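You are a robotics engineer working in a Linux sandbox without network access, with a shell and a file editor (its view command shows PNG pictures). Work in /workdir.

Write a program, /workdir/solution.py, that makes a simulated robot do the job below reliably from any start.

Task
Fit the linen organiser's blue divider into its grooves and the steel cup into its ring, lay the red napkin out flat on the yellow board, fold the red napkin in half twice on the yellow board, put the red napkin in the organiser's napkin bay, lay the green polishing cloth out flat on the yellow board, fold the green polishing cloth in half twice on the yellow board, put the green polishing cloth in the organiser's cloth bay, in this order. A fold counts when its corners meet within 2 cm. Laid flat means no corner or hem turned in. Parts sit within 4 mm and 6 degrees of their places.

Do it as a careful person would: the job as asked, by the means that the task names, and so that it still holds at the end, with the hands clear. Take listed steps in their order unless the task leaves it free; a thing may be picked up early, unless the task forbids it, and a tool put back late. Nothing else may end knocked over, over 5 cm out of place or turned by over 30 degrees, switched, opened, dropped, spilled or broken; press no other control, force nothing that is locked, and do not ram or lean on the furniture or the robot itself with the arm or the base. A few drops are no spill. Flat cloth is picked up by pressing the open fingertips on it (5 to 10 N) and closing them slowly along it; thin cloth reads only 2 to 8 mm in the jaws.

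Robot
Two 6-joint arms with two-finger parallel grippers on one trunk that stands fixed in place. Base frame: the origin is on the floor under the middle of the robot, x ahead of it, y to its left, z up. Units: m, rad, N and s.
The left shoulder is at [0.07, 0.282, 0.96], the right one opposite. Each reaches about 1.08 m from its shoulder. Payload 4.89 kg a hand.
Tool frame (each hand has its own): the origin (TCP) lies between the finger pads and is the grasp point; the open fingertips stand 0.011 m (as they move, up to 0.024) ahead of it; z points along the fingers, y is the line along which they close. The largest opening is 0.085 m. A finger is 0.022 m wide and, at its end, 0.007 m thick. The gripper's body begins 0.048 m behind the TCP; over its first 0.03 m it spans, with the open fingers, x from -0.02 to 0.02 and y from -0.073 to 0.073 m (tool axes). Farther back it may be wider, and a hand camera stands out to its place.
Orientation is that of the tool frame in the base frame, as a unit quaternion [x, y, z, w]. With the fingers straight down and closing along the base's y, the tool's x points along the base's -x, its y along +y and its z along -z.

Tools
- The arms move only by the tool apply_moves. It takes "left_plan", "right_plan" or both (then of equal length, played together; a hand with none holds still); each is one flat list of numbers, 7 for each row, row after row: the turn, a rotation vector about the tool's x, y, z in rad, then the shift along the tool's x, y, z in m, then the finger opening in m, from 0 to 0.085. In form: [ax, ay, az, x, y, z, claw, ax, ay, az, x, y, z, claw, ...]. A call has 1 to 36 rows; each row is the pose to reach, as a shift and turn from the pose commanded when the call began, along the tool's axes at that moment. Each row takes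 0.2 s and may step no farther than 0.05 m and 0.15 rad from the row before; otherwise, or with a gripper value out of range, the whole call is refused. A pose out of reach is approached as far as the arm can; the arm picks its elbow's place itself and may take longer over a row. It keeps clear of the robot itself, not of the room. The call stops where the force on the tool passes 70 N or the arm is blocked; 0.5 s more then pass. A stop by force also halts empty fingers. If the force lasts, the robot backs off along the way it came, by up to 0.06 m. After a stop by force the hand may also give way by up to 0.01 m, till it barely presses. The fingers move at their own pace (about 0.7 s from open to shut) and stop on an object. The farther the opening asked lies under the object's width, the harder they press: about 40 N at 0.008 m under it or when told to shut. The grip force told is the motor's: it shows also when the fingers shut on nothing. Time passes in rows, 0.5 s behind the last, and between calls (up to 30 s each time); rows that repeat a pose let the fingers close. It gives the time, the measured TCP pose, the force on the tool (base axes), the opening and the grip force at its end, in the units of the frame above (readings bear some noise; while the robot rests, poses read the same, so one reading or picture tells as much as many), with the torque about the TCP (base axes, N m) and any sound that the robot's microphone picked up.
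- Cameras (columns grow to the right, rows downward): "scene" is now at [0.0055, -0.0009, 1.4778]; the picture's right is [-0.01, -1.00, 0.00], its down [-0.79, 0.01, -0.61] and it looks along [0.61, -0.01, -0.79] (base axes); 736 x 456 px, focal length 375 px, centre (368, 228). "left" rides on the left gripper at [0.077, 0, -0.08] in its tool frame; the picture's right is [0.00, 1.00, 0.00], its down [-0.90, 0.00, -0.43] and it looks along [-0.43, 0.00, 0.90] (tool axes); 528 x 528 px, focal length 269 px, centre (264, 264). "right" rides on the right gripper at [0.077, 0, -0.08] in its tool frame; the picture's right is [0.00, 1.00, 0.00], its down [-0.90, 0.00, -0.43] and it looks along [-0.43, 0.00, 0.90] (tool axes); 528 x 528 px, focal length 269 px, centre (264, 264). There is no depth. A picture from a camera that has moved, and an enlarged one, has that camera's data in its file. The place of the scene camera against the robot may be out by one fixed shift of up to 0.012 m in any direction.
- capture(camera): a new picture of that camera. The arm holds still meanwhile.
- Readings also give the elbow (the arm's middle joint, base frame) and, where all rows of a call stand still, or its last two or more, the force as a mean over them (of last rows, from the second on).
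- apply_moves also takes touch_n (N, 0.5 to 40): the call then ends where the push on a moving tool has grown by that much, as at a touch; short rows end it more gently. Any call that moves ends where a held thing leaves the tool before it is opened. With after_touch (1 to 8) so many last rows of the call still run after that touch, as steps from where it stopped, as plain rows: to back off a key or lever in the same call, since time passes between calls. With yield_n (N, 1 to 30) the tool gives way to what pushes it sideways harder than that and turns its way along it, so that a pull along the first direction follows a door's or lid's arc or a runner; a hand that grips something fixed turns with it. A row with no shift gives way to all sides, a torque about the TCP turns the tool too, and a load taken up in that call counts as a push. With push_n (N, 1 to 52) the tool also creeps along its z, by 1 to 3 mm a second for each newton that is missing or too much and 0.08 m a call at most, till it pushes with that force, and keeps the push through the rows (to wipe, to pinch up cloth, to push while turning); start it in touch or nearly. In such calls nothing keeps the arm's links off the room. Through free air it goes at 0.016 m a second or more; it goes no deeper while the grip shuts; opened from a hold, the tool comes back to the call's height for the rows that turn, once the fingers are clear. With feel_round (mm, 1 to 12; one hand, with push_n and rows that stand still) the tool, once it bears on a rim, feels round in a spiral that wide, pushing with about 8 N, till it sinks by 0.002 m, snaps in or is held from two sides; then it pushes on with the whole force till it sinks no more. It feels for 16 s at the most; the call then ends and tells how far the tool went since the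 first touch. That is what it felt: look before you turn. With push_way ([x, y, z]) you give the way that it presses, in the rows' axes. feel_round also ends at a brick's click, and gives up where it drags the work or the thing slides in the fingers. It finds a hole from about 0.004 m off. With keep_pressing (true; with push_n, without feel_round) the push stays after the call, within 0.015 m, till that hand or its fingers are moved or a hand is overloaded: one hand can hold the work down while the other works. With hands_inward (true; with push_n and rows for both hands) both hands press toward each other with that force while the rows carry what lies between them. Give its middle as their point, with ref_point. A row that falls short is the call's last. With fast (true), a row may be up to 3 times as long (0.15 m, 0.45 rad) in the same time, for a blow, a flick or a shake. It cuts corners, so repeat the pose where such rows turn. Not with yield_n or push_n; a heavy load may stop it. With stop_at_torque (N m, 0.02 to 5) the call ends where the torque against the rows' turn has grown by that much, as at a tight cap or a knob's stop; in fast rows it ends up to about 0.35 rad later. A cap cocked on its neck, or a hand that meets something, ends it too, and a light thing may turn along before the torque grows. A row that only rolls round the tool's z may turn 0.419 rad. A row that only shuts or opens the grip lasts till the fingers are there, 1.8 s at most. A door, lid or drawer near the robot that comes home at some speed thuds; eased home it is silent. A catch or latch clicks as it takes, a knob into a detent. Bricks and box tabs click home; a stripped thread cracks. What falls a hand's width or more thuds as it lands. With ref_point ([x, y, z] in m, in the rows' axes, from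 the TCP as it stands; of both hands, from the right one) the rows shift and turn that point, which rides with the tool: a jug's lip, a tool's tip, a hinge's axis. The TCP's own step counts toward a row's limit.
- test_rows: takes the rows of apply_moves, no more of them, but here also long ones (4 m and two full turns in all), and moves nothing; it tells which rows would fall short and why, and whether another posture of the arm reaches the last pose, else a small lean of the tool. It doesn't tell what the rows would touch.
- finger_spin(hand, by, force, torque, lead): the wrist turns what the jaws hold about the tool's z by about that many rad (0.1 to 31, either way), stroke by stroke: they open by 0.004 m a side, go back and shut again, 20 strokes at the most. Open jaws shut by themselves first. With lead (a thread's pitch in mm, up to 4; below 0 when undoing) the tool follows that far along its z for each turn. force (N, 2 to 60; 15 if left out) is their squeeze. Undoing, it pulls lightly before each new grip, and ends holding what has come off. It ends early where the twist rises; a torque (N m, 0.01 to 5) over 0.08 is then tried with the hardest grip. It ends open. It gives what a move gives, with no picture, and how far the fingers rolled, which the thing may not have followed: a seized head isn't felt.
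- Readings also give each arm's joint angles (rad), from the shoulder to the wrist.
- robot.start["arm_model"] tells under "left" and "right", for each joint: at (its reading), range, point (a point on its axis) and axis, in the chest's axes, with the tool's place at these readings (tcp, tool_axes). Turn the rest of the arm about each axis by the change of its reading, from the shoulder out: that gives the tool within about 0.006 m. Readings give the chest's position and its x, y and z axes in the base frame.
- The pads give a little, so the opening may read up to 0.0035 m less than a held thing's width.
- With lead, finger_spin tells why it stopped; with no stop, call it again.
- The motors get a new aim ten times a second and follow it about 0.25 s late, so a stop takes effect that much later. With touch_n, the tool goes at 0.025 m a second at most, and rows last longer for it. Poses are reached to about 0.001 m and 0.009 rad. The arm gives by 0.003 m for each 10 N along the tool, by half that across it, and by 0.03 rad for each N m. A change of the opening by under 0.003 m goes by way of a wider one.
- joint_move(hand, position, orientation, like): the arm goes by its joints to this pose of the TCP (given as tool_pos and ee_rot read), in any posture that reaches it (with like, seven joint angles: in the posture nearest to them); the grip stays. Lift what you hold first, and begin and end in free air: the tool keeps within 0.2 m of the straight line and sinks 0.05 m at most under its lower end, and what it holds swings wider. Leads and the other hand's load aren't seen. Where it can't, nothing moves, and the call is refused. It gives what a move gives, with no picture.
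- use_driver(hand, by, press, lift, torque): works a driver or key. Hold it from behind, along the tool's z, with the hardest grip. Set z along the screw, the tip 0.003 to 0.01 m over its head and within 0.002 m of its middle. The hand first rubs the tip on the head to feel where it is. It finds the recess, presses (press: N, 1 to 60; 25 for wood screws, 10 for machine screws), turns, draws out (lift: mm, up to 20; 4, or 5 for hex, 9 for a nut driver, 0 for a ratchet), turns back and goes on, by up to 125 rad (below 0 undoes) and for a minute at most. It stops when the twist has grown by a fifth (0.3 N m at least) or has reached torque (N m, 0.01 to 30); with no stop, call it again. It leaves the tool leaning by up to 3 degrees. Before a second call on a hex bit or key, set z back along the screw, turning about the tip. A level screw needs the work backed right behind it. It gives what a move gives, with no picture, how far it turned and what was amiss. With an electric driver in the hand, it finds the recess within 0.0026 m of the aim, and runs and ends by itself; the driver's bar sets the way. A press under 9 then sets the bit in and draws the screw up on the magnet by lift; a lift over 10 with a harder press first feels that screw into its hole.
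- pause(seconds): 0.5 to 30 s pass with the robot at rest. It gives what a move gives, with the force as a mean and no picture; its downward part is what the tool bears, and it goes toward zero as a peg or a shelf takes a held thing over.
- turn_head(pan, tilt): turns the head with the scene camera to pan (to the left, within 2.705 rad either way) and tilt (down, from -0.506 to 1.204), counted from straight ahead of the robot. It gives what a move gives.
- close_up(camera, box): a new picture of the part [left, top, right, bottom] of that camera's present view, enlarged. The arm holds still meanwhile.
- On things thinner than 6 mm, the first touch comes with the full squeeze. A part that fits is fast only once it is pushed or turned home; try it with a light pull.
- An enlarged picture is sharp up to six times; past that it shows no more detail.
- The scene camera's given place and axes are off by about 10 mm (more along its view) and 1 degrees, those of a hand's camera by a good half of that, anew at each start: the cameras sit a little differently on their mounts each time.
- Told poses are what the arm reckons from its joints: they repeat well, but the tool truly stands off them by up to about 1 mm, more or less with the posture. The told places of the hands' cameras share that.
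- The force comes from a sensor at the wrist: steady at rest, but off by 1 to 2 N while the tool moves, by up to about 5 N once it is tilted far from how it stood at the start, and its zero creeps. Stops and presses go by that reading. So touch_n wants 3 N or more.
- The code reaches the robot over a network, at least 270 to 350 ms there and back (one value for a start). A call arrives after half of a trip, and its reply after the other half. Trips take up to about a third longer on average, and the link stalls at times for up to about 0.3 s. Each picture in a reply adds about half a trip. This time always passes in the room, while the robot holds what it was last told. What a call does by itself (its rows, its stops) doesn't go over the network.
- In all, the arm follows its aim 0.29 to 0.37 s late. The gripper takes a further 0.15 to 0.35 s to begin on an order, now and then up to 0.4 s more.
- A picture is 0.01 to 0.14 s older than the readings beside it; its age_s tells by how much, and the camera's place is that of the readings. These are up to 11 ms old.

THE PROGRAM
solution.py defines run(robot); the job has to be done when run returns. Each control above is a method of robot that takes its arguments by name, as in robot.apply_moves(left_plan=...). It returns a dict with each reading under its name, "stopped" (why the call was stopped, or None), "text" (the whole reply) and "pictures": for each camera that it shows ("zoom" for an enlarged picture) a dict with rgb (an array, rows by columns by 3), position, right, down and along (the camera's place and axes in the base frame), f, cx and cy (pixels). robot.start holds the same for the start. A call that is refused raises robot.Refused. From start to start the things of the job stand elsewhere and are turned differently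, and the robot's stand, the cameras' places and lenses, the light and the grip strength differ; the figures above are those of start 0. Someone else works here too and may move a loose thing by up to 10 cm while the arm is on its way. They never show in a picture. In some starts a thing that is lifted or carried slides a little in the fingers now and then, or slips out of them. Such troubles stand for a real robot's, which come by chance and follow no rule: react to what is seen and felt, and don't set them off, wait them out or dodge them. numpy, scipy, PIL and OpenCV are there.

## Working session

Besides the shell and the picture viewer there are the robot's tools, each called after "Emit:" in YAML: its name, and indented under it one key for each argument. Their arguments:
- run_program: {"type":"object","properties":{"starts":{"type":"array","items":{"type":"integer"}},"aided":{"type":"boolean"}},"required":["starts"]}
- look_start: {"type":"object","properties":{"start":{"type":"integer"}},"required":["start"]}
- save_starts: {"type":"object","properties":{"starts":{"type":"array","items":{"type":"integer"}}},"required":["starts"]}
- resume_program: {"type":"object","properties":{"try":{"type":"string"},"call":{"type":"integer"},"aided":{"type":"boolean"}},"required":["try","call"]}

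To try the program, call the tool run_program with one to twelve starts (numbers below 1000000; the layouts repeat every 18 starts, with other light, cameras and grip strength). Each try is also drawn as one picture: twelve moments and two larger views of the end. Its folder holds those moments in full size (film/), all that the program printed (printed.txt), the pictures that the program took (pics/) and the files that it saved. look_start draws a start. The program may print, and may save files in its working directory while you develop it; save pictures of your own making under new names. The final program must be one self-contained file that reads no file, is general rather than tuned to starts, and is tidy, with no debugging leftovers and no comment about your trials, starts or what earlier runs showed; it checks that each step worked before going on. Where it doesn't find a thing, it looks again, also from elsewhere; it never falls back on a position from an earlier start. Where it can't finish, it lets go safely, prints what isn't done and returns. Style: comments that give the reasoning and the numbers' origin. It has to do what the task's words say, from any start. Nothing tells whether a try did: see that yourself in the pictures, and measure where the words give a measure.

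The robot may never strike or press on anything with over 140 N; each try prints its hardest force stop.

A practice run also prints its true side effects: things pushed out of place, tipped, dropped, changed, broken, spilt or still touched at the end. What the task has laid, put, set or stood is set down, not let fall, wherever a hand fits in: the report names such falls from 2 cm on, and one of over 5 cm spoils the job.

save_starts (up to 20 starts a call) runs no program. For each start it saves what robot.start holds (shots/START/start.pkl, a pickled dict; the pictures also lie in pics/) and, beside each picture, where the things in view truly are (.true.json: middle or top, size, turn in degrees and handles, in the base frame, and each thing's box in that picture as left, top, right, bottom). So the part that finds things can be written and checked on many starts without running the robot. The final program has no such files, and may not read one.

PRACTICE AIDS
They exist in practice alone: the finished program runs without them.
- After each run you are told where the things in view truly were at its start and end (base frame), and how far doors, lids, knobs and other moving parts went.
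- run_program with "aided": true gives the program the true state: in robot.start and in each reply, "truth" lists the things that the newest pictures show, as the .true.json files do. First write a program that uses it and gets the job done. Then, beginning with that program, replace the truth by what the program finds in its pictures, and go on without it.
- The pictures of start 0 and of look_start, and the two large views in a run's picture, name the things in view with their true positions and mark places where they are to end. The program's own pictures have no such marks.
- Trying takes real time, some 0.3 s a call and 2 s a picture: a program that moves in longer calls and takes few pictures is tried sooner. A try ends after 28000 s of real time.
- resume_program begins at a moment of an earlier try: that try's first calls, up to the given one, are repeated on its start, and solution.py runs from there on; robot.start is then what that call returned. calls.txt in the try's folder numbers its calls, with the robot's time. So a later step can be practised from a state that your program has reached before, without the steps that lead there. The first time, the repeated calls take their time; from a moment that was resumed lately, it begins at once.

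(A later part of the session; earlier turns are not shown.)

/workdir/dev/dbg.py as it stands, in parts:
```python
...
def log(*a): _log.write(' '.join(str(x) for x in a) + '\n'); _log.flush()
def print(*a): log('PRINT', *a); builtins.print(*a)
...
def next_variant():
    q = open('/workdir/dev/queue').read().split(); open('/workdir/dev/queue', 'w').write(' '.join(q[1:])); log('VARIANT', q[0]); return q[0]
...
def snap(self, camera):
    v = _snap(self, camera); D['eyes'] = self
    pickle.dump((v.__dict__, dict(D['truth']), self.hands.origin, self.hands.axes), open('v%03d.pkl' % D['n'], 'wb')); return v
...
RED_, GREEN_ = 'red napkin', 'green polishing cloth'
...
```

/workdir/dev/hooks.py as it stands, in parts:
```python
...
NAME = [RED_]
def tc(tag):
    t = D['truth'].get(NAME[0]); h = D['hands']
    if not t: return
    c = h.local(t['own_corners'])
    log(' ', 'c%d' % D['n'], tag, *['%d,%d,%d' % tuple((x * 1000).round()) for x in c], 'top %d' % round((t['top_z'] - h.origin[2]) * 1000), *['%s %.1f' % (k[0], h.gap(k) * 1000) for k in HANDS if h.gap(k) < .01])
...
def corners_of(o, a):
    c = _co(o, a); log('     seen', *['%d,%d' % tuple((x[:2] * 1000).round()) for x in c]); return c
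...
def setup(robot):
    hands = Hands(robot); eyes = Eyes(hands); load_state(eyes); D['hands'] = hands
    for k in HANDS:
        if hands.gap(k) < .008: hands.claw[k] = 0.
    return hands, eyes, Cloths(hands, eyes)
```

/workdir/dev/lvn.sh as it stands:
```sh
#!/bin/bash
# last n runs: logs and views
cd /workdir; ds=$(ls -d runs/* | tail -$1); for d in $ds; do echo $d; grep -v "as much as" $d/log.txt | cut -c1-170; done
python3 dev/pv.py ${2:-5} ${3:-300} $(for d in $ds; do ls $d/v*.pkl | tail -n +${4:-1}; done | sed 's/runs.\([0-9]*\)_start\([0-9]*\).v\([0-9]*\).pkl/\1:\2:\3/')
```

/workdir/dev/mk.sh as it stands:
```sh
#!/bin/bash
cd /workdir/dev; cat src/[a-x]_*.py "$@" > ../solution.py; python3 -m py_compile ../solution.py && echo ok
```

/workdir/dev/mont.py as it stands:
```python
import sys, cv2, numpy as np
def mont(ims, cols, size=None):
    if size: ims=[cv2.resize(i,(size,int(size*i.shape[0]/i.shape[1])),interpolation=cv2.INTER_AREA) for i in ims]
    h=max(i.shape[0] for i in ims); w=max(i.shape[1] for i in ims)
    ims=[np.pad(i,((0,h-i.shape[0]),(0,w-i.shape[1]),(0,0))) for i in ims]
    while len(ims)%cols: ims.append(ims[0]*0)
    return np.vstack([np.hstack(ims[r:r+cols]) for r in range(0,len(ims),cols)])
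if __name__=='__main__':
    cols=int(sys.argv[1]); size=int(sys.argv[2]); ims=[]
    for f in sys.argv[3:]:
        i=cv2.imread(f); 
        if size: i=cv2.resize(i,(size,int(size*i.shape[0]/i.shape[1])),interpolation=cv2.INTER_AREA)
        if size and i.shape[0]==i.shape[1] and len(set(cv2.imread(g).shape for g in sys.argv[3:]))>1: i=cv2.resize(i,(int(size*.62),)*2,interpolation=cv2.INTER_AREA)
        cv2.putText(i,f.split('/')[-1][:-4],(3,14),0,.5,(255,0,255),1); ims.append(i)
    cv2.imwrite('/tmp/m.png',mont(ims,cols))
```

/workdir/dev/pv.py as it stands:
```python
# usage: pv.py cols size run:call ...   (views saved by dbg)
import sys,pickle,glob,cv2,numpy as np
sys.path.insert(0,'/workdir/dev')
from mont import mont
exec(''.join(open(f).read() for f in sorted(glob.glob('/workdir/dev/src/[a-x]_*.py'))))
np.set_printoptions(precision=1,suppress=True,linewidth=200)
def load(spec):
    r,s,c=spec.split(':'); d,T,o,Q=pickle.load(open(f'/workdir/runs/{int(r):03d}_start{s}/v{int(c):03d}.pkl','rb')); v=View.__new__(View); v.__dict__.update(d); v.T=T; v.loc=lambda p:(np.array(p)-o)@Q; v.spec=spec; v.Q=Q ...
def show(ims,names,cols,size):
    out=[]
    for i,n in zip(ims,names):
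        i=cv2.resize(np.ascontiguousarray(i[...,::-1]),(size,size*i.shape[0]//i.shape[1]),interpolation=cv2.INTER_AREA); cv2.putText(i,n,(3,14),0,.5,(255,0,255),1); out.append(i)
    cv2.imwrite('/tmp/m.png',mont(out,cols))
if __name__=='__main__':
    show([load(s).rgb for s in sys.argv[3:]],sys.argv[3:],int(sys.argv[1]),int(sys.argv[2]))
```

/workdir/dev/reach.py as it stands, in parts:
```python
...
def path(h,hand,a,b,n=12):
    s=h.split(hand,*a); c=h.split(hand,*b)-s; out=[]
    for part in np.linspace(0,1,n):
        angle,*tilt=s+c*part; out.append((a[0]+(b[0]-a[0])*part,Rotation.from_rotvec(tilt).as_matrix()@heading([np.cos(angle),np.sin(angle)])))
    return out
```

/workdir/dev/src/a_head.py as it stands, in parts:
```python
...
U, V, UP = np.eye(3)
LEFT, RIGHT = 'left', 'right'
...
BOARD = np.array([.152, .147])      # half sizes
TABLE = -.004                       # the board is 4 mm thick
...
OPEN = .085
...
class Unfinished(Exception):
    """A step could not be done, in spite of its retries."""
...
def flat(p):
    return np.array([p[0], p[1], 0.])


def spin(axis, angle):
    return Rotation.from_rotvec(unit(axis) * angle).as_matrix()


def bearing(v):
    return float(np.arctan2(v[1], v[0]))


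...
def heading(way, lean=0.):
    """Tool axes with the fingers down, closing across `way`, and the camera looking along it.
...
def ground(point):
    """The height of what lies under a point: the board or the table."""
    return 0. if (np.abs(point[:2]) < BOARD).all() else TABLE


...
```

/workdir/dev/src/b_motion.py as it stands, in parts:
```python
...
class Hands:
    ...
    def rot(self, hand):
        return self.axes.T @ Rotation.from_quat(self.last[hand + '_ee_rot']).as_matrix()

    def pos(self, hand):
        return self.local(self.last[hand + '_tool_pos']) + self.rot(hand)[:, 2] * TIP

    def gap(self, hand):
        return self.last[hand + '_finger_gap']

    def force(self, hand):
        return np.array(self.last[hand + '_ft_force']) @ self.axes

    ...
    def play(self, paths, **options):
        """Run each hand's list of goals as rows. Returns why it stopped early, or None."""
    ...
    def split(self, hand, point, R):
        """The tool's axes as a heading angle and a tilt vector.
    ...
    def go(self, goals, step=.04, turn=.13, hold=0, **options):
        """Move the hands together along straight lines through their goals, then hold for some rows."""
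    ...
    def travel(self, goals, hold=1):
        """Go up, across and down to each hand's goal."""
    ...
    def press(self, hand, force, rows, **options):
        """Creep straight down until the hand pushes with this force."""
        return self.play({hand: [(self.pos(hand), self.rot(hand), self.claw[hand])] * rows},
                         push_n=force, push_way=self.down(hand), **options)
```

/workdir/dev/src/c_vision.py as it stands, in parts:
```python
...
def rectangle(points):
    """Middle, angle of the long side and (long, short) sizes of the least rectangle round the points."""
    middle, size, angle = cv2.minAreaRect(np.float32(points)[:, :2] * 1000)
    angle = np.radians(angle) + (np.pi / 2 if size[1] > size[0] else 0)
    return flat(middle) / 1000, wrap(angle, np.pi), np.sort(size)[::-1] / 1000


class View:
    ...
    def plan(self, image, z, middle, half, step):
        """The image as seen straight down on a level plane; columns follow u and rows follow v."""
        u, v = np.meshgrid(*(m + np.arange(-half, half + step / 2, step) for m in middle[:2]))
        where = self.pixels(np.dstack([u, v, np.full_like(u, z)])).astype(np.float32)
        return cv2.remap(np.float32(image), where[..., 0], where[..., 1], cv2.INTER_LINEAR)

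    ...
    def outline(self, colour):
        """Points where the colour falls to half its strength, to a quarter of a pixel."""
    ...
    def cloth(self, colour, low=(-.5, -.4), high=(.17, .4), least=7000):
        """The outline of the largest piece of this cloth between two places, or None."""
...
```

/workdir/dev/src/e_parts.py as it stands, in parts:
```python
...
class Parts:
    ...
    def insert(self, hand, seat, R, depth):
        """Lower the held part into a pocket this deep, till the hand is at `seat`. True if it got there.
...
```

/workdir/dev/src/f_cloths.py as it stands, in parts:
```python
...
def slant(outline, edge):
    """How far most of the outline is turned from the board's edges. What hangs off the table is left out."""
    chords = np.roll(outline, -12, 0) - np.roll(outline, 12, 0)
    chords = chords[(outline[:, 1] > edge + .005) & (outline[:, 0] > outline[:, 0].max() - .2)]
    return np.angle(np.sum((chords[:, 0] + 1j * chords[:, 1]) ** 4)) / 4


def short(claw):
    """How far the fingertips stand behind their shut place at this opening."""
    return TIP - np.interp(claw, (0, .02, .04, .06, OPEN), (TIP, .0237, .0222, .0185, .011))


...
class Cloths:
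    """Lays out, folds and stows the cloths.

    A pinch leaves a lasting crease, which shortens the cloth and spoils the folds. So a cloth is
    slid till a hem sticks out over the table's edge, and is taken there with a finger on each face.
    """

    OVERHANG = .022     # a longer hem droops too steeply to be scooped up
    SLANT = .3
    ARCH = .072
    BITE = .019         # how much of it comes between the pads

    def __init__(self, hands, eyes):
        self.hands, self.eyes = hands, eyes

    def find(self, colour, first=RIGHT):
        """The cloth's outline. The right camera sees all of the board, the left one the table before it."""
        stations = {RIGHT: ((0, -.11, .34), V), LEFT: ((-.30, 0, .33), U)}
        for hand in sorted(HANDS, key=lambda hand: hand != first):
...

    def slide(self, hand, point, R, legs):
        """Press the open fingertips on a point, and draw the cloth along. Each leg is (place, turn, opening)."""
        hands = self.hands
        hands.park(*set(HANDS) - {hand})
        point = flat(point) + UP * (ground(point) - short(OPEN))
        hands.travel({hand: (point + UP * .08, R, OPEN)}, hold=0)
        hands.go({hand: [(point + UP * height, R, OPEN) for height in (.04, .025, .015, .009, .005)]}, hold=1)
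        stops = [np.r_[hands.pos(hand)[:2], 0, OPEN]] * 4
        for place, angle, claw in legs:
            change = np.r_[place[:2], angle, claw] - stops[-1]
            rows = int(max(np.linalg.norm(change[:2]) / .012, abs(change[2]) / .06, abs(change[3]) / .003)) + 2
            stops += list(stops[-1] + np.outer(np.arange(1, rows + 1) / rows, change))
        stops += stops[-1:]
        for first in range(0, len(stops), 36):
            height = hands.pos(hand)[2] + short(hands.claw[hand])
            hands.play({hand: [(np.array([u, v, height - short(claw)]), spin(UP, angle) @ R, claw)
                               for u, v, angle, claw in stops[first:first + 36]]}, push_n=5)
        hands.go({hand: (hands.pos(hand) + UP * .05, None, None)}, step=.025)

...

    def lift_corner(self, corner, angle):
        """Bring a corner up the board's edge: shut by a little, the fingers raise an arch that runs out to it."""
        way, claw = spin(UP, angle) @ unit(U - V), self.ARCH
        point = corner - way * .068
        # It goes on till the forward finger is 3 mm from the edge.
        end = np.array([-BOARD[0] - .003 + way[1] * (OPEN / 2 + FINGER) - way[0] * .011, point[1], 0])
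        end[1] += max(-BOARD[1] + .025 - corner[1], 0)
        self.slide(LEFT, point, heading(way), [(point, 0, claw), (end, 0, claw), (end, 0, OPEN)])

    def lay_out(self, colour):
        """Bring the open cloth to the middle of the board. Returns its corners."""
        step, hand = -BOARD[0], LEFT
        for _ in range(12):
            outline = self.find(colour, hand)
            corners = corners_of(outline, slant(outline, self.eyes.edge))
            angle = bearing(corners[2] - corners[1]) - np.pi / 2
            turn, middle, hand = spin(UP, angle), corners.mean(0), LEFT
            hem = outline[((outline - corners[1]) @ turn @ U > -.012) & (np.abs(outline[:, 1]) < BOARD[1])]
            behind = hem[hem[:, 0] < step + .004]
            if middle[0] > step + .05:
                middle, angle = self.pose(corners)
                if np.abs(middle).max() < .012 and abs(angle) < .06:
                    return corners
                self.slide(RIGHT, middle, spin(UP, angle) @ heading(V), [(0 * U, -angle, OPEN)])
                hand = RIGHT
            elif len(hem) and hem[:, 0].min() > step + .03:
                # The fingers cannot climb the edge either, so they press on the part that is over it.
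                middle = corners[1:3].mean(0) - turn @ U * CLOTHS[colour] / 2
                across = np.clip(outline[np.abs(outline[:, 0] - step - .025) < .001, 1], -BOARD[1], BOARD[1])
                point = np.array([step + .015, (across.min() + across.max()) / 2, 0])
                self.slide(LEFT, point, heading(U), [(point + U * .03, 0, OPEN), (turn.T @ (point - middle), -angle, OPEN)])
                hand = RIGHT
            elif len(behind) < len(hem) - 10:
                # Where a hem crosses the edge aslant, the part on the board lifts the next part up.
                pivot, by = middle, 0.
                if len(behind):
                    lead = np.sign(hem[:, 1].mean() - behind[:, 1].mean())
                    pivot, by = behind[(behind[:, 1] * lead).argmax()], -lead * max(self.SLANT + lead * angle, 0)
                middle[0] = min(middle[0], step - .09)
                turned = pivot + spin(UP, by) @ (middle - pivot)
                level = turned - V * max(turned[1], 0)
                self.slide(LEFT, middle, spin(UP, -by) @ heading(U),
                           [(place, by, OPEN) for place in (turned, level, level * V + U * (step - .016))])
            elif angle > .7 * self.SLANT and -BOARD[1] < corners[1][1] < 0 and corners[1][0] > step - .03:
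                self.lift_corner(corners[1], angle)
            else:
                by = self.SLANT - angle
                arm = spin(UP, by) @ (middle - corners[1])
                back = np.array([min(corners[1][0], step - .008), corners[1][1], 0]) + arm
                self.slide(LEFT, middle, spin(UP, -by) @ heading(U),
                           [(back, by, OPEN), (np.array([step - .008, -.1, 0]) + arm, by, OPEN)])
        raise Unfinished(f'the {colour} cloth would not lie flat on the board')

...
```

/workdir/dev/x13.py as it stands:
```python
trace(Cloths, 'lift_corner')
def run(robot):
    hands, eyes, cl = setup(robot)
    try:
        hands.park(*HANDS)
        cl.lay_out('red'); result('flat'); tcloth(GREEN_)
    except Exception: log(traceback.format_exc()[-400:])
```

```bash
cd /workdir; dev/lvn.sh 1 5 330 2
```

```text
runs/050_start144
     seen -121,-127 125,-123 124,125 -123,121
  c6 k1 claw 78 gap 78 f 4.5 -123,-130,1 123,-124,1 125,123,1 -124,121,1 top 3
  c7 k1 claw 70 gap 69 f 5.8 -118,-132,1 127,-119,1 126,121,1 -124,120,1 top 13
  c8 k1 claw 60 gap 59 f 5.9 -113,-134,1 131,-108,4 127,115,1 -121,118,1 top 20
  c9 k1 claw 50 gap 49 f 6.3 -108,-135,1 134,-97,4 128,111,1 -120,116,1 top 24
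  c11 k1 claw 85 gap 83 f 5.6 -117,-133,1 129,-123,1 126,121,1 -123,118,1 top 7
  c12 up -118,-134,1 129,-124,1 125,122,1 -123,118,1 top 7
  c16 k2 claw 54 gap 53 f 5.6 -118,-131,1 129,-125,1 124,123,3 -120,120,1 top 9
  c17 k2 claw 48 gap 47 f 6.4 -118,-131,1 131,-122,1 121,125,3 -118,121,1 top 11
  c18 k2 claw 40 gap 39 f 5.9 -117,-130,1 131,-119,1 118,129,3 -115,122,1 top 13
  c20 k2 claw 60 gap 60 f 5.3 -118,-131,1 130,-123,1 126,122,1 -120,121,1 top 4
  c21 up -118,-131,1 130,-123,1 125,125,1 -120,121,1 top 5
  c25 k3 claw 40 gap 39 f 6.6 -119,-128,1 129,-124,1 126,125,1 -118,120,4 top 6
  c26 k3 claw 35 gap 34 f 7.0 -121,-126,1 128,-124,1 126,127,1 -115,118,12 top 12
  c27 k3 claw 28 gap 27 f 5.8 -122,-123,1 126,-123,1 122,129,1 -115,115,16 top 16
  c29 k3 claw 45 gap 43 f 5.8 -122,-125,1 126,-122,1 123,128,1 -118,120,1 top 5
  c30 up -122,-125,1 126,-122,1 123,128,1 -120,122,1 top 5
  c34 k0 claw 78 gap 78 f 6.4 -118,-126,1 126,-123,1 123,128,1 -120,122,1 top 8
  c35 k0 claw 70 gap 70 f 4.9 -115,-129,3 122,-125,1 124,127,1 -123,119,1 top 15
  c36 k0 claw 60 gap 60 f 6.0 -112,-132,5 118,-126,1 124,126,1 -124,115,1 top 19
  c38 k0 claw 85 gap 86 f 5.9 -123,-126,1 122,-125,1 124,126,1 -123,119,1 top 5
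  c39 up -123,-126,1 122,-125,1 124,126,1 -123,119,1 top 5
```

View /tmp/m.png

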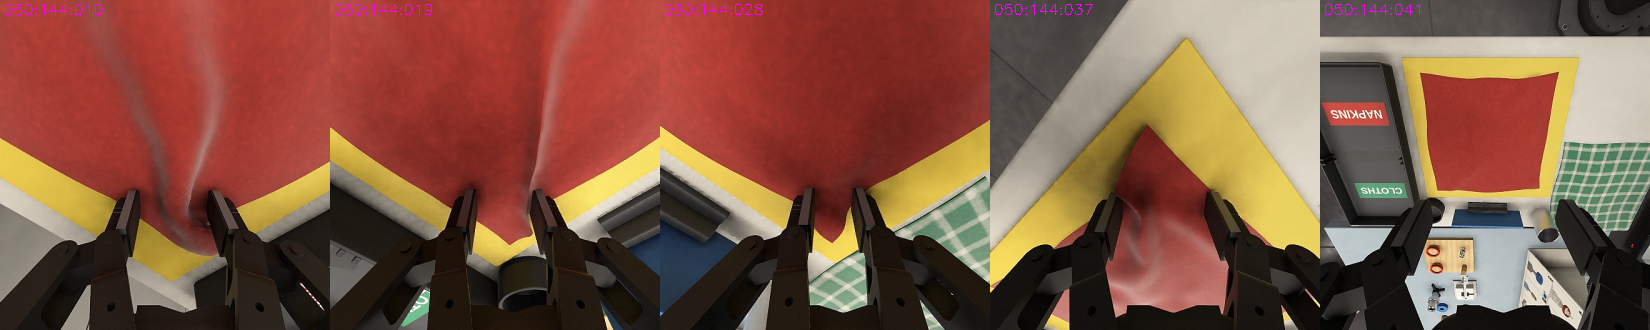

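```bash
cd /workdir/dev
python3 - <<'E'
s=open('src/f_cloths.py').read()
s=s.replace("def slide(self, hand, point, R, legs):","def slide(self, hand, point, R, legs, claw=OPEN):")
s=s.replace("""        point = flat(point) + UP * (ground(point) - short(OPEN))
        hands.travel({hand: (point + UP * .08, R, OPEN)}, hold=0)
        hands.go({hand: [(point + UP * height, R, OPEN) for height in (.04, .025, .015, .009, .005)]}, hold=1)
        stops = [np.r_[hands.pos(hand)[:2], 0, OPEN]] * 4
""","""        point = flat(point) + UP * (ground(point) - short(claw))
        hands.travel({hand: (point + UP * .08, R, claw)}, hold=0)
        hands.go({hand: [(point + UP * height, R, claw) for height in (.04, .025, .015, .009, .005)]}, hold=1)
        stops = [np.r_[hands.pos(hand)[:2], 0, claw]] * 4
""")
a=s.index("    def lift_corner(self"); b=s.index("    def lay_out(self")
s=s[:a]+'''    def arch(self, hem, post, turn):
        """Bring a hem over the board's corner at `post`: shut by a little, the fingers raise an arch in it."""
        ahead, inward = turn @ U, turn @ V * -np.sign(post[1])
        near = hem[np.abs((hem - post) @ inward - .01) < .03]
        start = post + inward * .009 + ahead * (np.mean((near - post) @ ahead) - .014)
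        end = post + inward * .009 + ahead * (.010 - .014)
        self.slide(LEFT, start, heading(ahead), [(start, 0, .04), (end, 0, .04), (end, 0, .055)], .055)

'''+s[b:]
a=s.index("            hem = outline[((outline"); b=s.index("            if middle[0] > step + .05")
s=s[:a]+'''            whole = outline[(outline - corners[1]) @ turn @ U > -.012]
            hem = whole[np.abs(whole[:, 1]) < BOARD[1]]
            behind = hem[hem[:, 0] < step + .003]
            side = np.sign(middle[1])
            post = np.array([step, side * BOARD[1], 0])
'''+s[b:]
s=s.replace("elif len(behind) < len(hem) - 10:","elif len(behind) < len(hem) - 6:")
a=s.index("            elif angle > .7 * self.SLANT"); b=s.index("        raise Unfinished(f'the {colour} cloth would not lie flat")
s=s[:a]+'''            elif -side * angle > .7 * self.SLANT and (post - corners[1]) @ turn @ U < .03:
                self.arch(whole, post, turn)
            else:
                by = -side * self.SLANT - angle
                pivot = post - turn @ U * ((post - corners[1]) @ turn @ U)
                turned = pivot + spin(UP, by) @ (middle - pivot)
                end = turned + post - pivot - U * .008 + V * side * max(.06 - abs(turned[1]), 0)
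                self.slide(LEFT, middle, spin(UP, -by) @ heading(U), [(turned, by, OPEN), (end, by, OPEN)])
'''+s[b:]
s=s.replace("    SLANT = .3\n    ARCH = .072\n","    SLANT = .35\n").replace("for _ in range(12):\n            outline","for _ in range(7):\n            outline")
open('src/f_cloths.py','w').write(s)
E
sed -i "s/trace(Cloths, 'lift_corner')/trace(Cloths, 'arch')/" x13.py; ./mk.sh dbg.py hooks.py x13.py
```

```text
ok
```

Emit:
run_program:
  starts: [141,142,157]
  aided: true

```text
start 141: the program ran to its end; ended at 81 s after 34 calls; force stops 0; side effects: none; picture: runs/051_start141/film.png
truly, at the start (base frame, m): divider middle [0.795, 0.131, 0.773], turned -45.0 degrees; straw cup middle [0.694, 0.227, 0.775], turned 135.0 degrees; red napkin middle [0.384, 0.131, 0.737], its own corners [[0.214, 0.138, 0.705], [0.395, -0.032, 0.708], [0.556, 0.133, 0.741], [0.382, 0.298, 0.719]], 96% lying open; yellow board top [0.651, -0.01, 0.744], turned -45.0 degrees; organiser's napkin bay top [0.799, -0.229, 0.745], turned -45.0 degrees; green polishing cloth middle [0.533, 0.282, 0.739], its own corners [[0.35, 0.28, 0.715], [0.519, 0.098, 0.742], [0.713, 0.275, 0.741], [0.541, 0.46, 0.722]], 100% lying open; organiser's cloth bay top [0.922, -0.106, 0.745], turned -45.0 degrees; divider rest middle [0.795, 0.131, 0.75], turned -45.0 degrees; linen organiser middle [0.84, -0.147, 0.757], turned -45.0 degrees; measure leaflet middle [0.885, 0.529, 0.873], turned 45.0 degrees
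truly, at the end (base frame, m): divider middle [0.795, 0.131, 0.773], turned -45.0 degrees; straw cup middle [0.694, 0.227, 0.775], turned 135.0 degrees; red napkin middle [0.654, -0.011, 0.745], its own corners [[0.472, -0.016, 0.745], [0.649, -0.185, 0.745], [0.828, -0.011, 0.745], [0.648, 0.162, 0.745]], 100% lying open; yellow board top [0.651, -0.01, 0.744], turned -45.0 degrees; organiser's napkin bay top [0.799, -0.229, 0.745], turned -45.0 degrees; green polishing cloth middle [0.533, 0.282, 0.739], its own corners [[0.355, 0.274, 0.708], [0.519, 0.098, 0.741], [0.713, 0.275, 0.741], [0.541, 0.46, 0.722]], 100% lying open; organiser's cloth bay top [0.922, -0.106, 0.745], turned -45.0 degrees; divider rest middle [0.795, 0.131, 0.75], turned -45.0 degrees; linen organiser middle [0.84, -0.147, 0.757], turned -45.0 degrees; valve spring middle [0.933, 0.17, 0.763], turned 135.0 degrees

start 142: the program ran to its end; ended at 92 s after 40 calls; force stops 0; side effects: none; picture: runs/051_start142/film.png
truly, at the start (base frame, m): divider middle [0.761, 0.025, 0.773], turned -43.0 degrees; straw cup middle [0.657, 0.113, 0.775], turned 131.0 degrees; red napkin middle [0.361, 0.035, 0.739], its own corners [[0.179, 0.032, 0.733], [0.358, -0.141, 0.731], [0.534, 0.035, 0.741], [0.358, 0.208, 0.73]], 100% lying open; yellow board top [0.615, -0.116, 0.744], turned -45.0 degrees; organiser's napkin bay top [0.764, -0.335, 0.745], turned -45.0 degrees; green polishing cloth middle [0.511, 0.171, 0.741], its own corners [[0.32, 0.162, 0.739], [0.511, -0.013, 0.747], [0.692, 0.177, 0.741], [0.503, 0.351, 0.73]], 100% lying open; organiser's cloth bay top [0.887, -0.212, 0.745], turned -45.0 degrees; measure leaflet middle [0.849, 0.423,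 0.873], turned 45.0 degrees; divider rest middle [0.761, 0.025, 0.75], turned -43.0 degrees; valve spring middle [0.898, 0.064, 0.763], turned 135.0 degrees; plunger middle [0.955, 0.12, 0.777], turned 135.0 degrees; linen organiser middle [0.804, -0.253, 0.757], turned -45.0 degrees; drying board middle [0.958, 0.06, 0.756], turned 45.0 degrees
truly, at the end (base frame, m): divider middle [0.761, 0.025, 0.773], turned -43.0 degrees; straw cup middle [0.657, 0.113, 0.775], turned 131.0 degrees; red napkin middle [0.62, -0.119, 0.745], its own corners [[0.438, -0.121, 0.745], [0.613, -0.292, 0.745], [0.793, -0.121, 0.745], [0.617, 0.055, 0.745]], 100% lying open; yellow board top [0.615, -0.116, 0.744], turned -45.0 degrees; organiser's napkin bay top [0.764, -0.335, 0.745], turned -45.0 degrees; green polishing cloth middle [0.51, 0.171, 0.741], its own corners [[0.32, 0.162, 0.736], [0.51, -0.013, 0.747], [0.692, 0.177, 0.741], [0.503, 0.351, 0.73]], 100% lying open; organiser's cloth bay top [0.887, -0.212, 0.745], turned -45.0 degrees; divider rest middle [0.761, 0.025, 0.75], turned -43.0 degrees; linen organiser middle [0.804, -0.253, 0.757], turned -45.0 degrees; valve spring middle [0.898, 0.064, 0.763], turned 135.0 degrees

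start 157: the program ran to its end; ended at 89 s after 36 calls; force stops 0; side effects: red napkin on the floor; picture: runs/051_start157/film.png
truly, at the start (base frame, m): divider middle [0.826, 0.169, 0.773], turned -39.0 degrees; straw cup middle [0.732, 0.253, 0.775], turned 137.0 degrees; red napkin middle [0.433, 0.167, 0.739], its own corners [[0.251, 0.179, 0.734], [0.425, 0.002, 0.71], [0.605, 0.154, 0.746], [0.443, 0.341, 0.738]], 100% lying open; yellow board top [0.686, 0.025, 0.744], turned -45.0 degrees; organiser's napkin bay top [0.834, -0.194, 0.745], turned -45.0 degrees; green polishing cloth middle [0.593, 0.34, 0.739], its own corners [[0.408, 0.34, 0.721], [0.581, 0.156, 0.742], [0.774, 0.335, 0.741], [0.595, 0.504, 0.705]], 100% lying open; organiser's cloth bay top [0.957, -0.071, 0.745], turned -45.0 degrees; measure leaflet middle [0.92, 0.565, 0.873], turned 45.0 degrees; linen organiser middle [0.875, -0.111, 0.757], turned -45.0 degrees; divider rest middle [0.826, 0.169, 0.75], turned -39.0 degrees; valve spring middle [0.969, 0.205, 0.763], turned 135.0 degrees; plunger middle [1.025, 0.262, 0.777], turned 135.0 degrees
truly, at the end (base frame, m): divider middle [0.826, 0.169, 0.773], turned -39.0 degrees; straw cup middle [0.732, 0.253, 0.775], turned 137.0 degrees; red napkin middle [0.496, 0.013, 0.005], its own corners [[0.408, 0.069, 0.001], [0.54, -0.12, 0.001], [0.646, 0.003, 0.001], [0.467, 0.172, 0.001]], 68% lying open; yellow board top [0.686, 0.025, 0.744], turned -45.0 degrees; organiser's napkin bay top [0.834, -0.194, 0.745], turned -45.0 degrees; green polishing cloth middle [0.593, 0.34, 0.739], its own corners [[0.414, 0.334, 0.711], [0.58, 0.156, 0.741], [0.774, 0.335, 0.741], [0.596, 0.504,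 0.705]], 100% lying open; organiser's cloth bay top [0.957, -0.071, 0.745], turned -45.0 degrees; divider rest middle [0.826, 0.169, 0.75], turned -39.0 degrees; linen organiser middle [0.875, -0.111, 0.757], turned -45.0 degrees; valve spring middle [0.969, 0.205, 0.763], turned 135.0 degrees
```

```bash
cd /workdir; dev/lvn.sh 3 7 250 2
```

```text
runs/051_start141
     seen -405,-186 -172,-181 -169,-17 -401,-6
  c7 slide -378,-186,-121 -145,-187,-45 -220,17,-3 -402,-61,-64 top 2
     seen -403,-184 -161,-175 -214,-11 -392,-40
  c13 slide -335,-183,-140 -114,-190,-39 -207,12,-3 -412,-89,-41 top 4
  31 c13 arch [-152.0,-147.0,0.0] -> None
     seen -388,-183 -134,-176 -201,-13 -397,-73
  c19 slide -235,-189,-144 -11,-186,-54 -94,3,1 -325,-90,-3 top 5
     seen -284,-182 -42,-174 -94,-1 -322,-91
  c25 slide -107,-177,-3 137,-159,0 126,91,1 -122,72,1 top 3
     seen -103,-176 136,-156 125,90 -121,70
  c32 slide -123,-130,1 122,-125,1 126,125,1 -124,120,1 top 5
     seen -121,-128 120,-124 125,122 -120,120
RES red flat c34 245 347 top 5
     TRUE  gre -410,-7,-36 -170,-16,-3 -157,246,-3 -410,256,-22 top 1 open 1.0 | 01,23: 243 253 03,12: 263 263 02,13: 360 363
runs/051_start142
     seen -402,-196 -170,-186 -165,-2 -400,-12
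  c7 slide -397,-195,-95 -156,-190,-41 -210,25,-3 -399,-32,-61 top 3
     seen -400,-184 -168,-175 -206,1 -388,-17
  c13 slide -370,-188,-121 -140,-190,-39 -221,20,-3 -401,-68,-65 top 2
     seen -398,-184 -155,-174 -217,2 -388,-41
  c19 slide -339,-183,-135 -118,-190,-36 -212,15,-3 -409,-87,-48 top 4
  44 c19 arch [-152.0,-147.0,0.0] -> None
     seen -387,-182 -137,-175 -209,2 -390,-66
  c25 slide -229,-188,-140 -10,-189,-43 -103,10,1 -328,-91,-3 top 5
     seen -278,-182 -36,-155 -102,8 -323,-91
  c31 slide -119,-169,-3 127,-160,-1 126,90,1 -124,82,1 top 3
     seen -115,-166 125,-156 123,90 -122,80
  c38 slide -122,-129,1 122,-126,1 129,122,1 -120,122,1 top 4
     seen -123,-126 121,-126 128,120 -118,121
RES red flat c40 245 347 top 4
     TRUE  gre -406,-12,-8 -148,-2,3 -153,261,-3 -410,251,-14 top 3 open 1.0 | 01,23: 259 257 03,12: 263 263 02,13: 372 364
runs/051_start157
     seen -411,-192 -171,-179 -151,29 -392,30
  c7 slide -363,-186,-124 -135,-190,-35 -221,21,-2 -405,-71,-62 top 4
     seen -399,-180 -153,-174 -223,17 -390,-44
  c13 slide -335,-186,-138 -115,-181,-28 -212,16,-2 -410,-92,-45 top 7
  32 c13 arch [-152.0,-147.0,0.0] -> None
     seen -389,-181 -137,-174 -215,11 -393,-72
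  c19 slide -320,-187,-150 -106,-179,-24 -210,7,-2 -412,-107,-36 top 8
  48 c19 arch [-152.0,-147.0,0.0] -> None
     seen -384,-183 -132,-173 -212,3 -394,-88
  c25 slide -300,-182,-164 -99,-180,-19 -211,-1,-2 -412,-129,-30 top 12
  66 c25 arch [-152.0,-147.0,0.0] -> None
     seen -383,-183 -126,-174 -212,-6 -395,-112
  c31 slide -244,-176,-383 -19,-198,-304 -84,-240,-143 -315,-179,-141 top -110
Traceback (most recent call last):
  File "solution.py", line 1108, in run
    cl.lay_out('red'); result('flat'); tcloth(GREEN_)
    ~~~~~~~~~~^^^^^^^
  File "solution.py", line 898, in lay_out
    outline = self.find(colour, hand)
  File "solution.py", line 835, in find
    raise Unfinished(f'the {colour} cloth was not found')
<run_path>.Unfinished: the red cloth was not found
```

View /tmp/m.png

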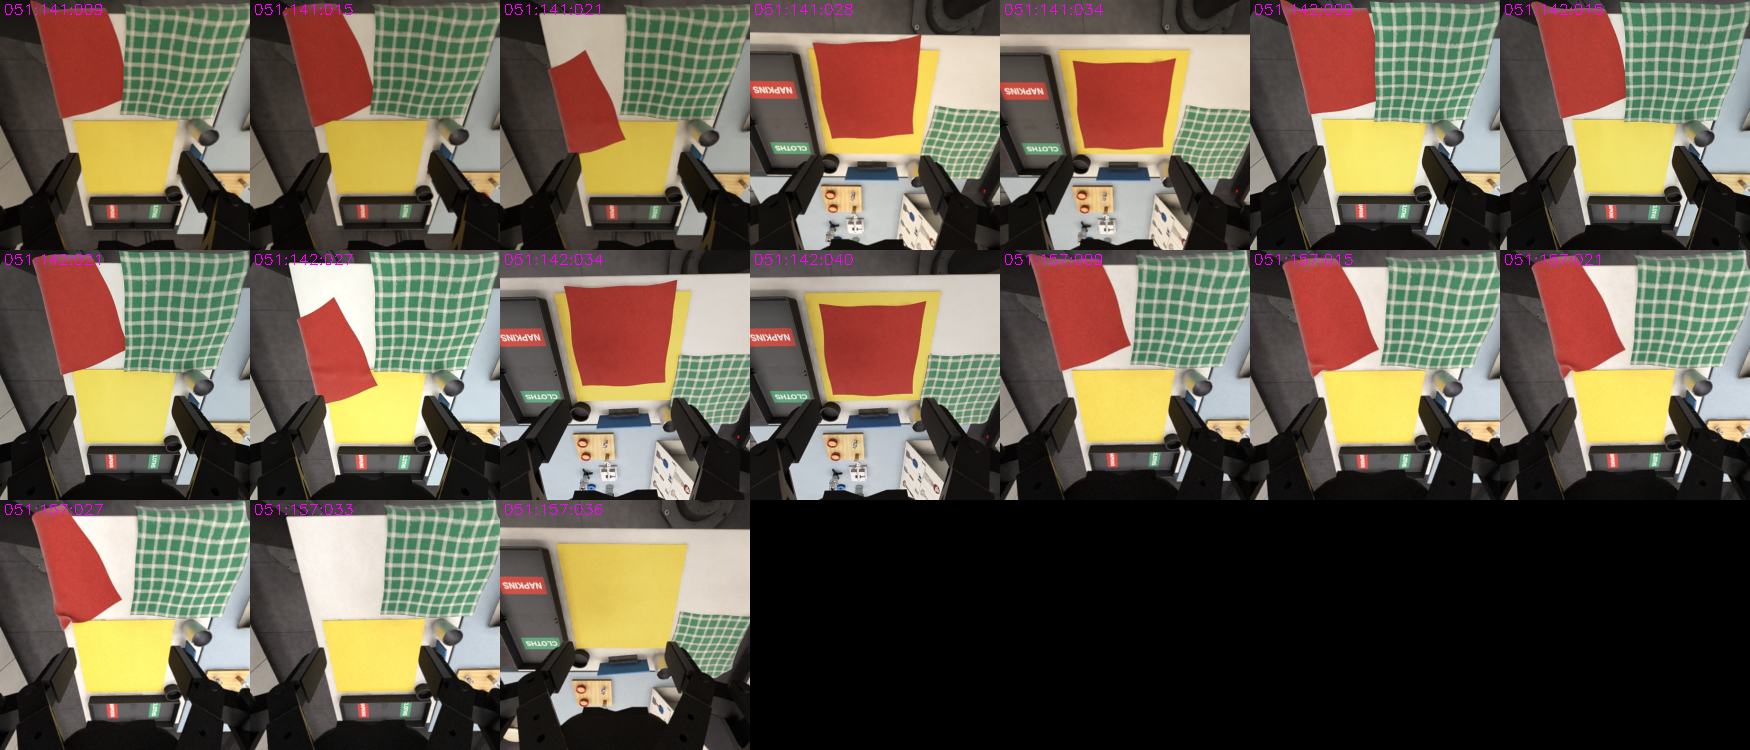

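```bash
cd /workdir/dev; cat > x15.py <<'E'
def run(robot):
    hands, eyes, cl = setup(robot)
    try:
        var = next_variant().split(','); colour = var[0]; NAME[0] = RED_ if colour == 'red' else GREEN_
        c0, c1, back, inw, pen, yaw = [float(x) for x in var[1:]]
        outline = cl.find(colour, LEFT); corners = corners_of(outline, slant(outline, eyes.edge))
        side = np.sign(corners.mean(0)[1]); post = np.array([-BOARD[0], side * BOARD[1], 0])
        angle = bearing(corners[2] - corners[1]) - np.pi / 2; turn = spin(UP, angle)
        hem = outline[(outline - corners[1]) @ turn @ U > -.012]
        ahead, inward = turn @ U, turn @ V * -side
        near = hem[np.abs((hem - post) @ inward - .01) < .02]
        off = np.mean((near - post) @ ahead); log('angle', angle, 'off', off)
        start = post + inward * inw + ahead * (off - back)
        t2 = spin(UP, -side * yaw) @ turn
        end = post + t2 @ V * -side * inw + t2 @ U * (pen - back)
        hand = LEFT; R = heading(ahead)
        p = start + UP * (TABLE - short(c0))
        hands.travel({hand: (p + UP * .08, R, c0)}, hold=0)
        hands.go({hand: [(p + UP * height, R, c0) for height in (.04, .025, .015, .009, .005)]}, hold=1)
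        hands.press(hand, 6, 5); eyes.snap(hand)
        def to(q, R2, b, n):
            a = hands.claw[hand]; base = hands.pos(hand) + UP * short(a); q = flat(q) + UP * base[2]; rv = Rotation.from_matrix(R2 @ hands.rot(hand).T).as_rotvec(); R1 = hands.rot(hand)
            hands.play({hand: [(base + (q - base) * t - UP * short(a + (b - a) * t) + U * 1e-4 * (i % 2), Rotation.from_rotvec(rv * t).as_matrix() @ R1, a + (b - a) * t) for i, t in enumerate(list(np.linspace(0, 1, n)) + [1] * 3)]}, push_n=6)
            tc('claw %.0f gap %.0f f %s' % (b * 1e3, hands.gap(hand) * 1e3, hands.force(hand))); eyes.snap(hand)
        to(start, R, c1, 8); to(end, heading(t2 @ U), c1, 10); to(end, heading(t2 @ U), c0, 8)
        hands.go({hand: (hands.pos(hand) + UP * .05, None, None)}, step=.025, hold=2); tc('up'); eyes.snap(hand)
    except Exception: log(traceback.format_exc()[-400:])
E
./mk.sh dbg.py hooks.py x15.py; echo "red,.055,.04,.014,.009,.01,0 red,.055,.035,.014,.009,.01,.45" > queue
```

```text
ok
```

Emit:
resume_program:
  try: "051_start157"
  call: 7
  aided: true

```text
start 157: the program ran to its end; ended at 42 s after 14 calls; force stops 0; side effects: none; picture: runs/052_start157/film.png
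truly, at the start (base frame, m): divider middle [0.826, 0.169, 0.773], turned -39.0 degrees; straw cup middle [0.732, 0.253, 0.775], turned 137.0 degrees; red napkin middle [0.433, 0.167, 0.739], its own corners [[0.251, 0.179, 0.734], [0.425, 0.002, 0.71], [0.605, 0.154, 0.746], [0.443, 0.341, 0.738]], 100% lying open; yellow board top [0.686, 0.025, 0.744], turned -45.0 degrees; organiser's napkin bay top [0.834, -0.194, 0.745], turned -45.0 degrees; green polishing cloth middle [0.593, 0.34, 0.739], its own corners [[0.408, 0.34, 0.721], [0.581, 0.156, 0.742], [0.774, 0.335, 0.741], [0.595, 0.504, 0.705]], 100% lying open; organiser's cloth bay top [0.957, -0.071, 0.745], turned -45.0 degrees; measure leaflet middle [0.92, 0.565, 0.873], turned 45.0 degrees; linen organiser middle [0.875, -0.111, 0.757], turned -45.0 degrees; divider rest middle [0.826, 0.169, 0.75], turned -39.0 degrees; valve spring middle [0.969, 0.205, 0.763], turned 135.0 degrees; plunger middle [1.025, 0.262, 0.777], turned 135.0 degrees
truly, at the end (base frame, m): divider middle [0.826, 0.169, 0.773], turned -39.0 degrees; red napkin middle [0.401, 0.126, 0.724], its own corners [[0.322, 0.126, 0.606], [0.473, -0.028, 0.716], [0.547, 0.191, 0.741], [0.329, 0.249, 0.698]], 73% lying open; yellow board top [0.686, 0.025, 0.744], turned -45.0 degrees; organiser's napkin bay top [0.834, -0.194, 0.745], turned -45.0 degrees; green polishing cloth middle [0.593, 0.34, 0.739], its own corners [[0.414, 0.334, 0.711], [0.58, 0.156, 0.741], [0.774, 0.335, 0.741], [0.596, 0.504, 0.705]], 100% lying open; organiser's cloth bay top [0.957, -0.071, 0.745], turned -45.0 degrees; divider rest middle [0.826, 0.169, 0.75], turned -39.0 degrees; linen organiser middle [0.875, -0.111, 0.757], turned -45.0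 degrees
```

Emit:
resume_program:
  try: "051_start141"
  call: 1
  aided: true

```text
start 141: the program ran to its end; ended at 27 s after 14 calls; force stops 0; side effects: none; picture: runs/053_start141/film.png
truly, at the start (base frame, m): divider middle [0.795, 0.131, 0.773], turned -45.0 degrees; straw cup middle [0.694, 0.227, 0.775], turned 135.0 degrees; red napkin middle [0.384, 0.131, 0.737], its own corners [[0.214, 0.138, 0.705], [0.395, -0.032, 0.708], [0.556, 0.133, 0.741], [0.382, 0.298, 0.719]], 96% lying open; yellow board top [0.651, -0.01, 0.744], turned -45.0 degrees; organiser's napkin bay top [0.799, -0.229, 0.745], turned -45.0 degrees; green polishing cloth middle [0.533, 0.282, 0.739], its own corners [[0.35, 0.28, 0.715], [0.519, 0.098, 0.742], [0.713, 0.275, 0.741], [0.541, 0.46, 0.722]], 100% lying open; organiser's cloth bay top [0.922, -0.106, 0.745], turned -45.0 degrees; divider rest middle [0.795, 0.131, 0.75], turned -45.0 degrees; linen organiser middle [0.84, -0.147, 0.757], turned -45.0 degrees; measure leaflet middle [0.885, 0.529, 0.873], turned 45.0 degrees
truly, at the end (base frame, m): divider middle [0.795, 0.131, 0.773], turned -45.0 degrees; straw cup middle [0.694, 0.227, 0.775], turned 135.0 degrees; red napkin middle [0.388, 0.1, 0.734], its own corners [[0.256, 0.116, 0.662], [0.431, -0.054, 0.705], [0.55, 0.112, 0.741], [0.356, 0.266, 0.735]], 82% lying open; yellow board top [0.651, -0.01, 0.744], turned -45.0 degrees; organiser's napkin bay top [0.799, -0.229, 0.745], turned -45.0 degrees; green polishing cloth middle [0.533, 0.282, 0.739], its own corners [[0.355, 0.274, 0.709], [0.519, 0.098, 0.742], [0.713, 0.275, 0.741], [0.541, 0.46, 0.722]], 100% lying open; organiser's cloth bay top [0.922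, -0.106, 0.745], turned -45.0 degrees; divider rest middle [0.795, 0.131, 0.75], turned -45.0 degrees; linen organiser middle [0.84, -0.147, 0.757], turned -45.0 degrees
```

```bash
cd /workdir; dev/lvn.sh 2 5 380 2
```

```text
runs/052_start157
VARIANT red,.055,.04,.014,.009,.01,0
     seen -399,-180 -154,-174 -223,17 -390,-44
angle 0.34666751488994096 off -0.008136063438289954
  c7 claw 40 gap 40 f [-0.8 -0.1  4.7] -356,-180,-129 -140,-199,-23 -217,14,-2 -404,-73,-59 top 12
  c9 claw 40 gap 40 f [-2.6 -0.6  7.8] -331,-185,-136 -122,-197,-18 -210,16,-2 -413,-88,-42 top 10
  c11 claw 55 gap 55 f [-1.1 -0.3  7.7] -327,-188,-136 -115,-197,-19 -216,21,-2 -411,-93,-45 top 4
  c13 up -328,-184,-137 -113,-187,-27 -215,20,-2 -410,-93,-46 top 6
runs/053_start141
VARIANT red,.055,.035,.014,.009,.01,.45
     seen -405,-186 -172,-181 -169,-17 -401,-6
angle -0.018290642956820147 off -0.016414327100914106
  c7 claw 35 gap 35 f [-0.6  1.6  7.5] -407,-194,-51 -163,-199,-17 -164,23,-3 -408,24,-18 top 9
  c9 claw 35 gap 35 f [-2.4  0.9  7.6] -368,-185,-81 -126,-192,-19 -157,15,-3 -405,-10,-9 top 10
  c11 claw 55 gap 55 f [-0.8 -0.5  5.6] -366,-188,-82 -124,-196,-28 -157,16,-3 -404,-12,-8 top 12
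  c13 up -369,-189,-82 -125,-186,-39 -158,16,-3 -404,-12,-9 top 11
```

View /tmp/m.png

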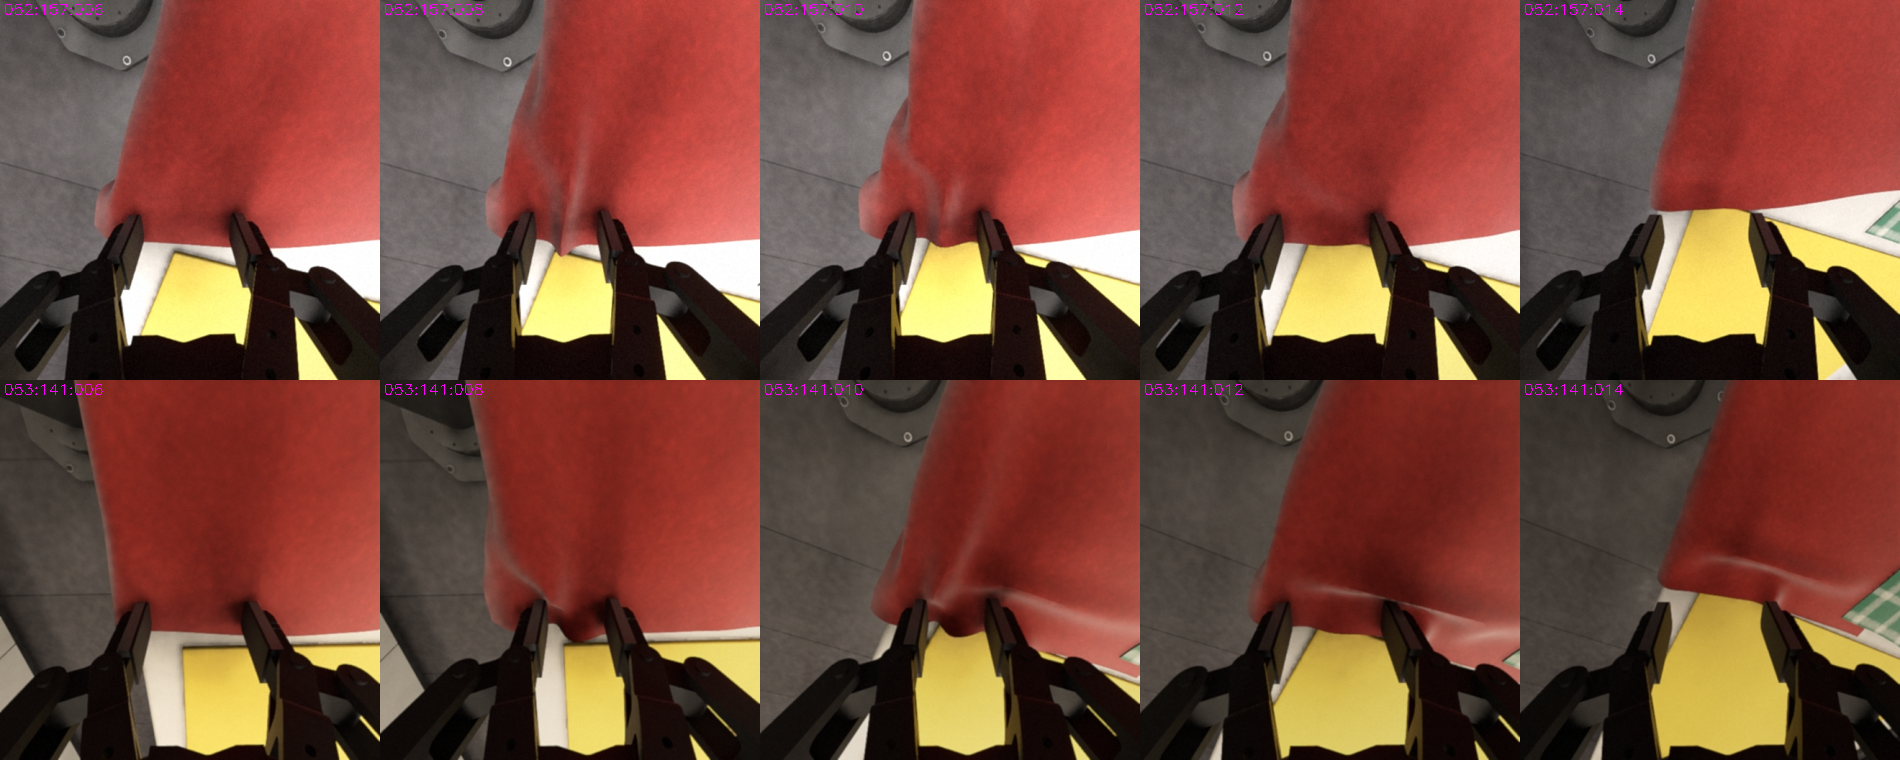

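```bash
cd /workdir/dev; cat > /tmp/a.py <<'E'
import sys; sys.path.insert(0,'/workdir/dev')
from pv import *
ims=[]
for s in ('51:157:15','51:141:15','51:142:21','52:157:14'):
    v=load(s); im=v.plan(v.rgb,.001,(-.15,-.14),.05,.00025).astype(np.uint8).copy(); o=v.cloth('red',least=1000)
    px=lambda p:tuple(int(x) for x in ((np.array(p[:2])-(-.2,-.19))/.00025))
    for p in o: cv2.circle(im,px(p),1,(0,0,255),-1)
    cv2.rectangle(im,px(-BOARD),px(BOARD),(0,255,0),1); ims.append(im)
    print(cv2.pointPolygonTest(np.float32(o[:,:2]*1000),(-152,-147),True))
show(ims,'abcd',4,400)
E
python3 /tmp/a.py
```

```text
-3.1622776601683795
6.324555320336759
6.708203932499369
10.198039027185569
```

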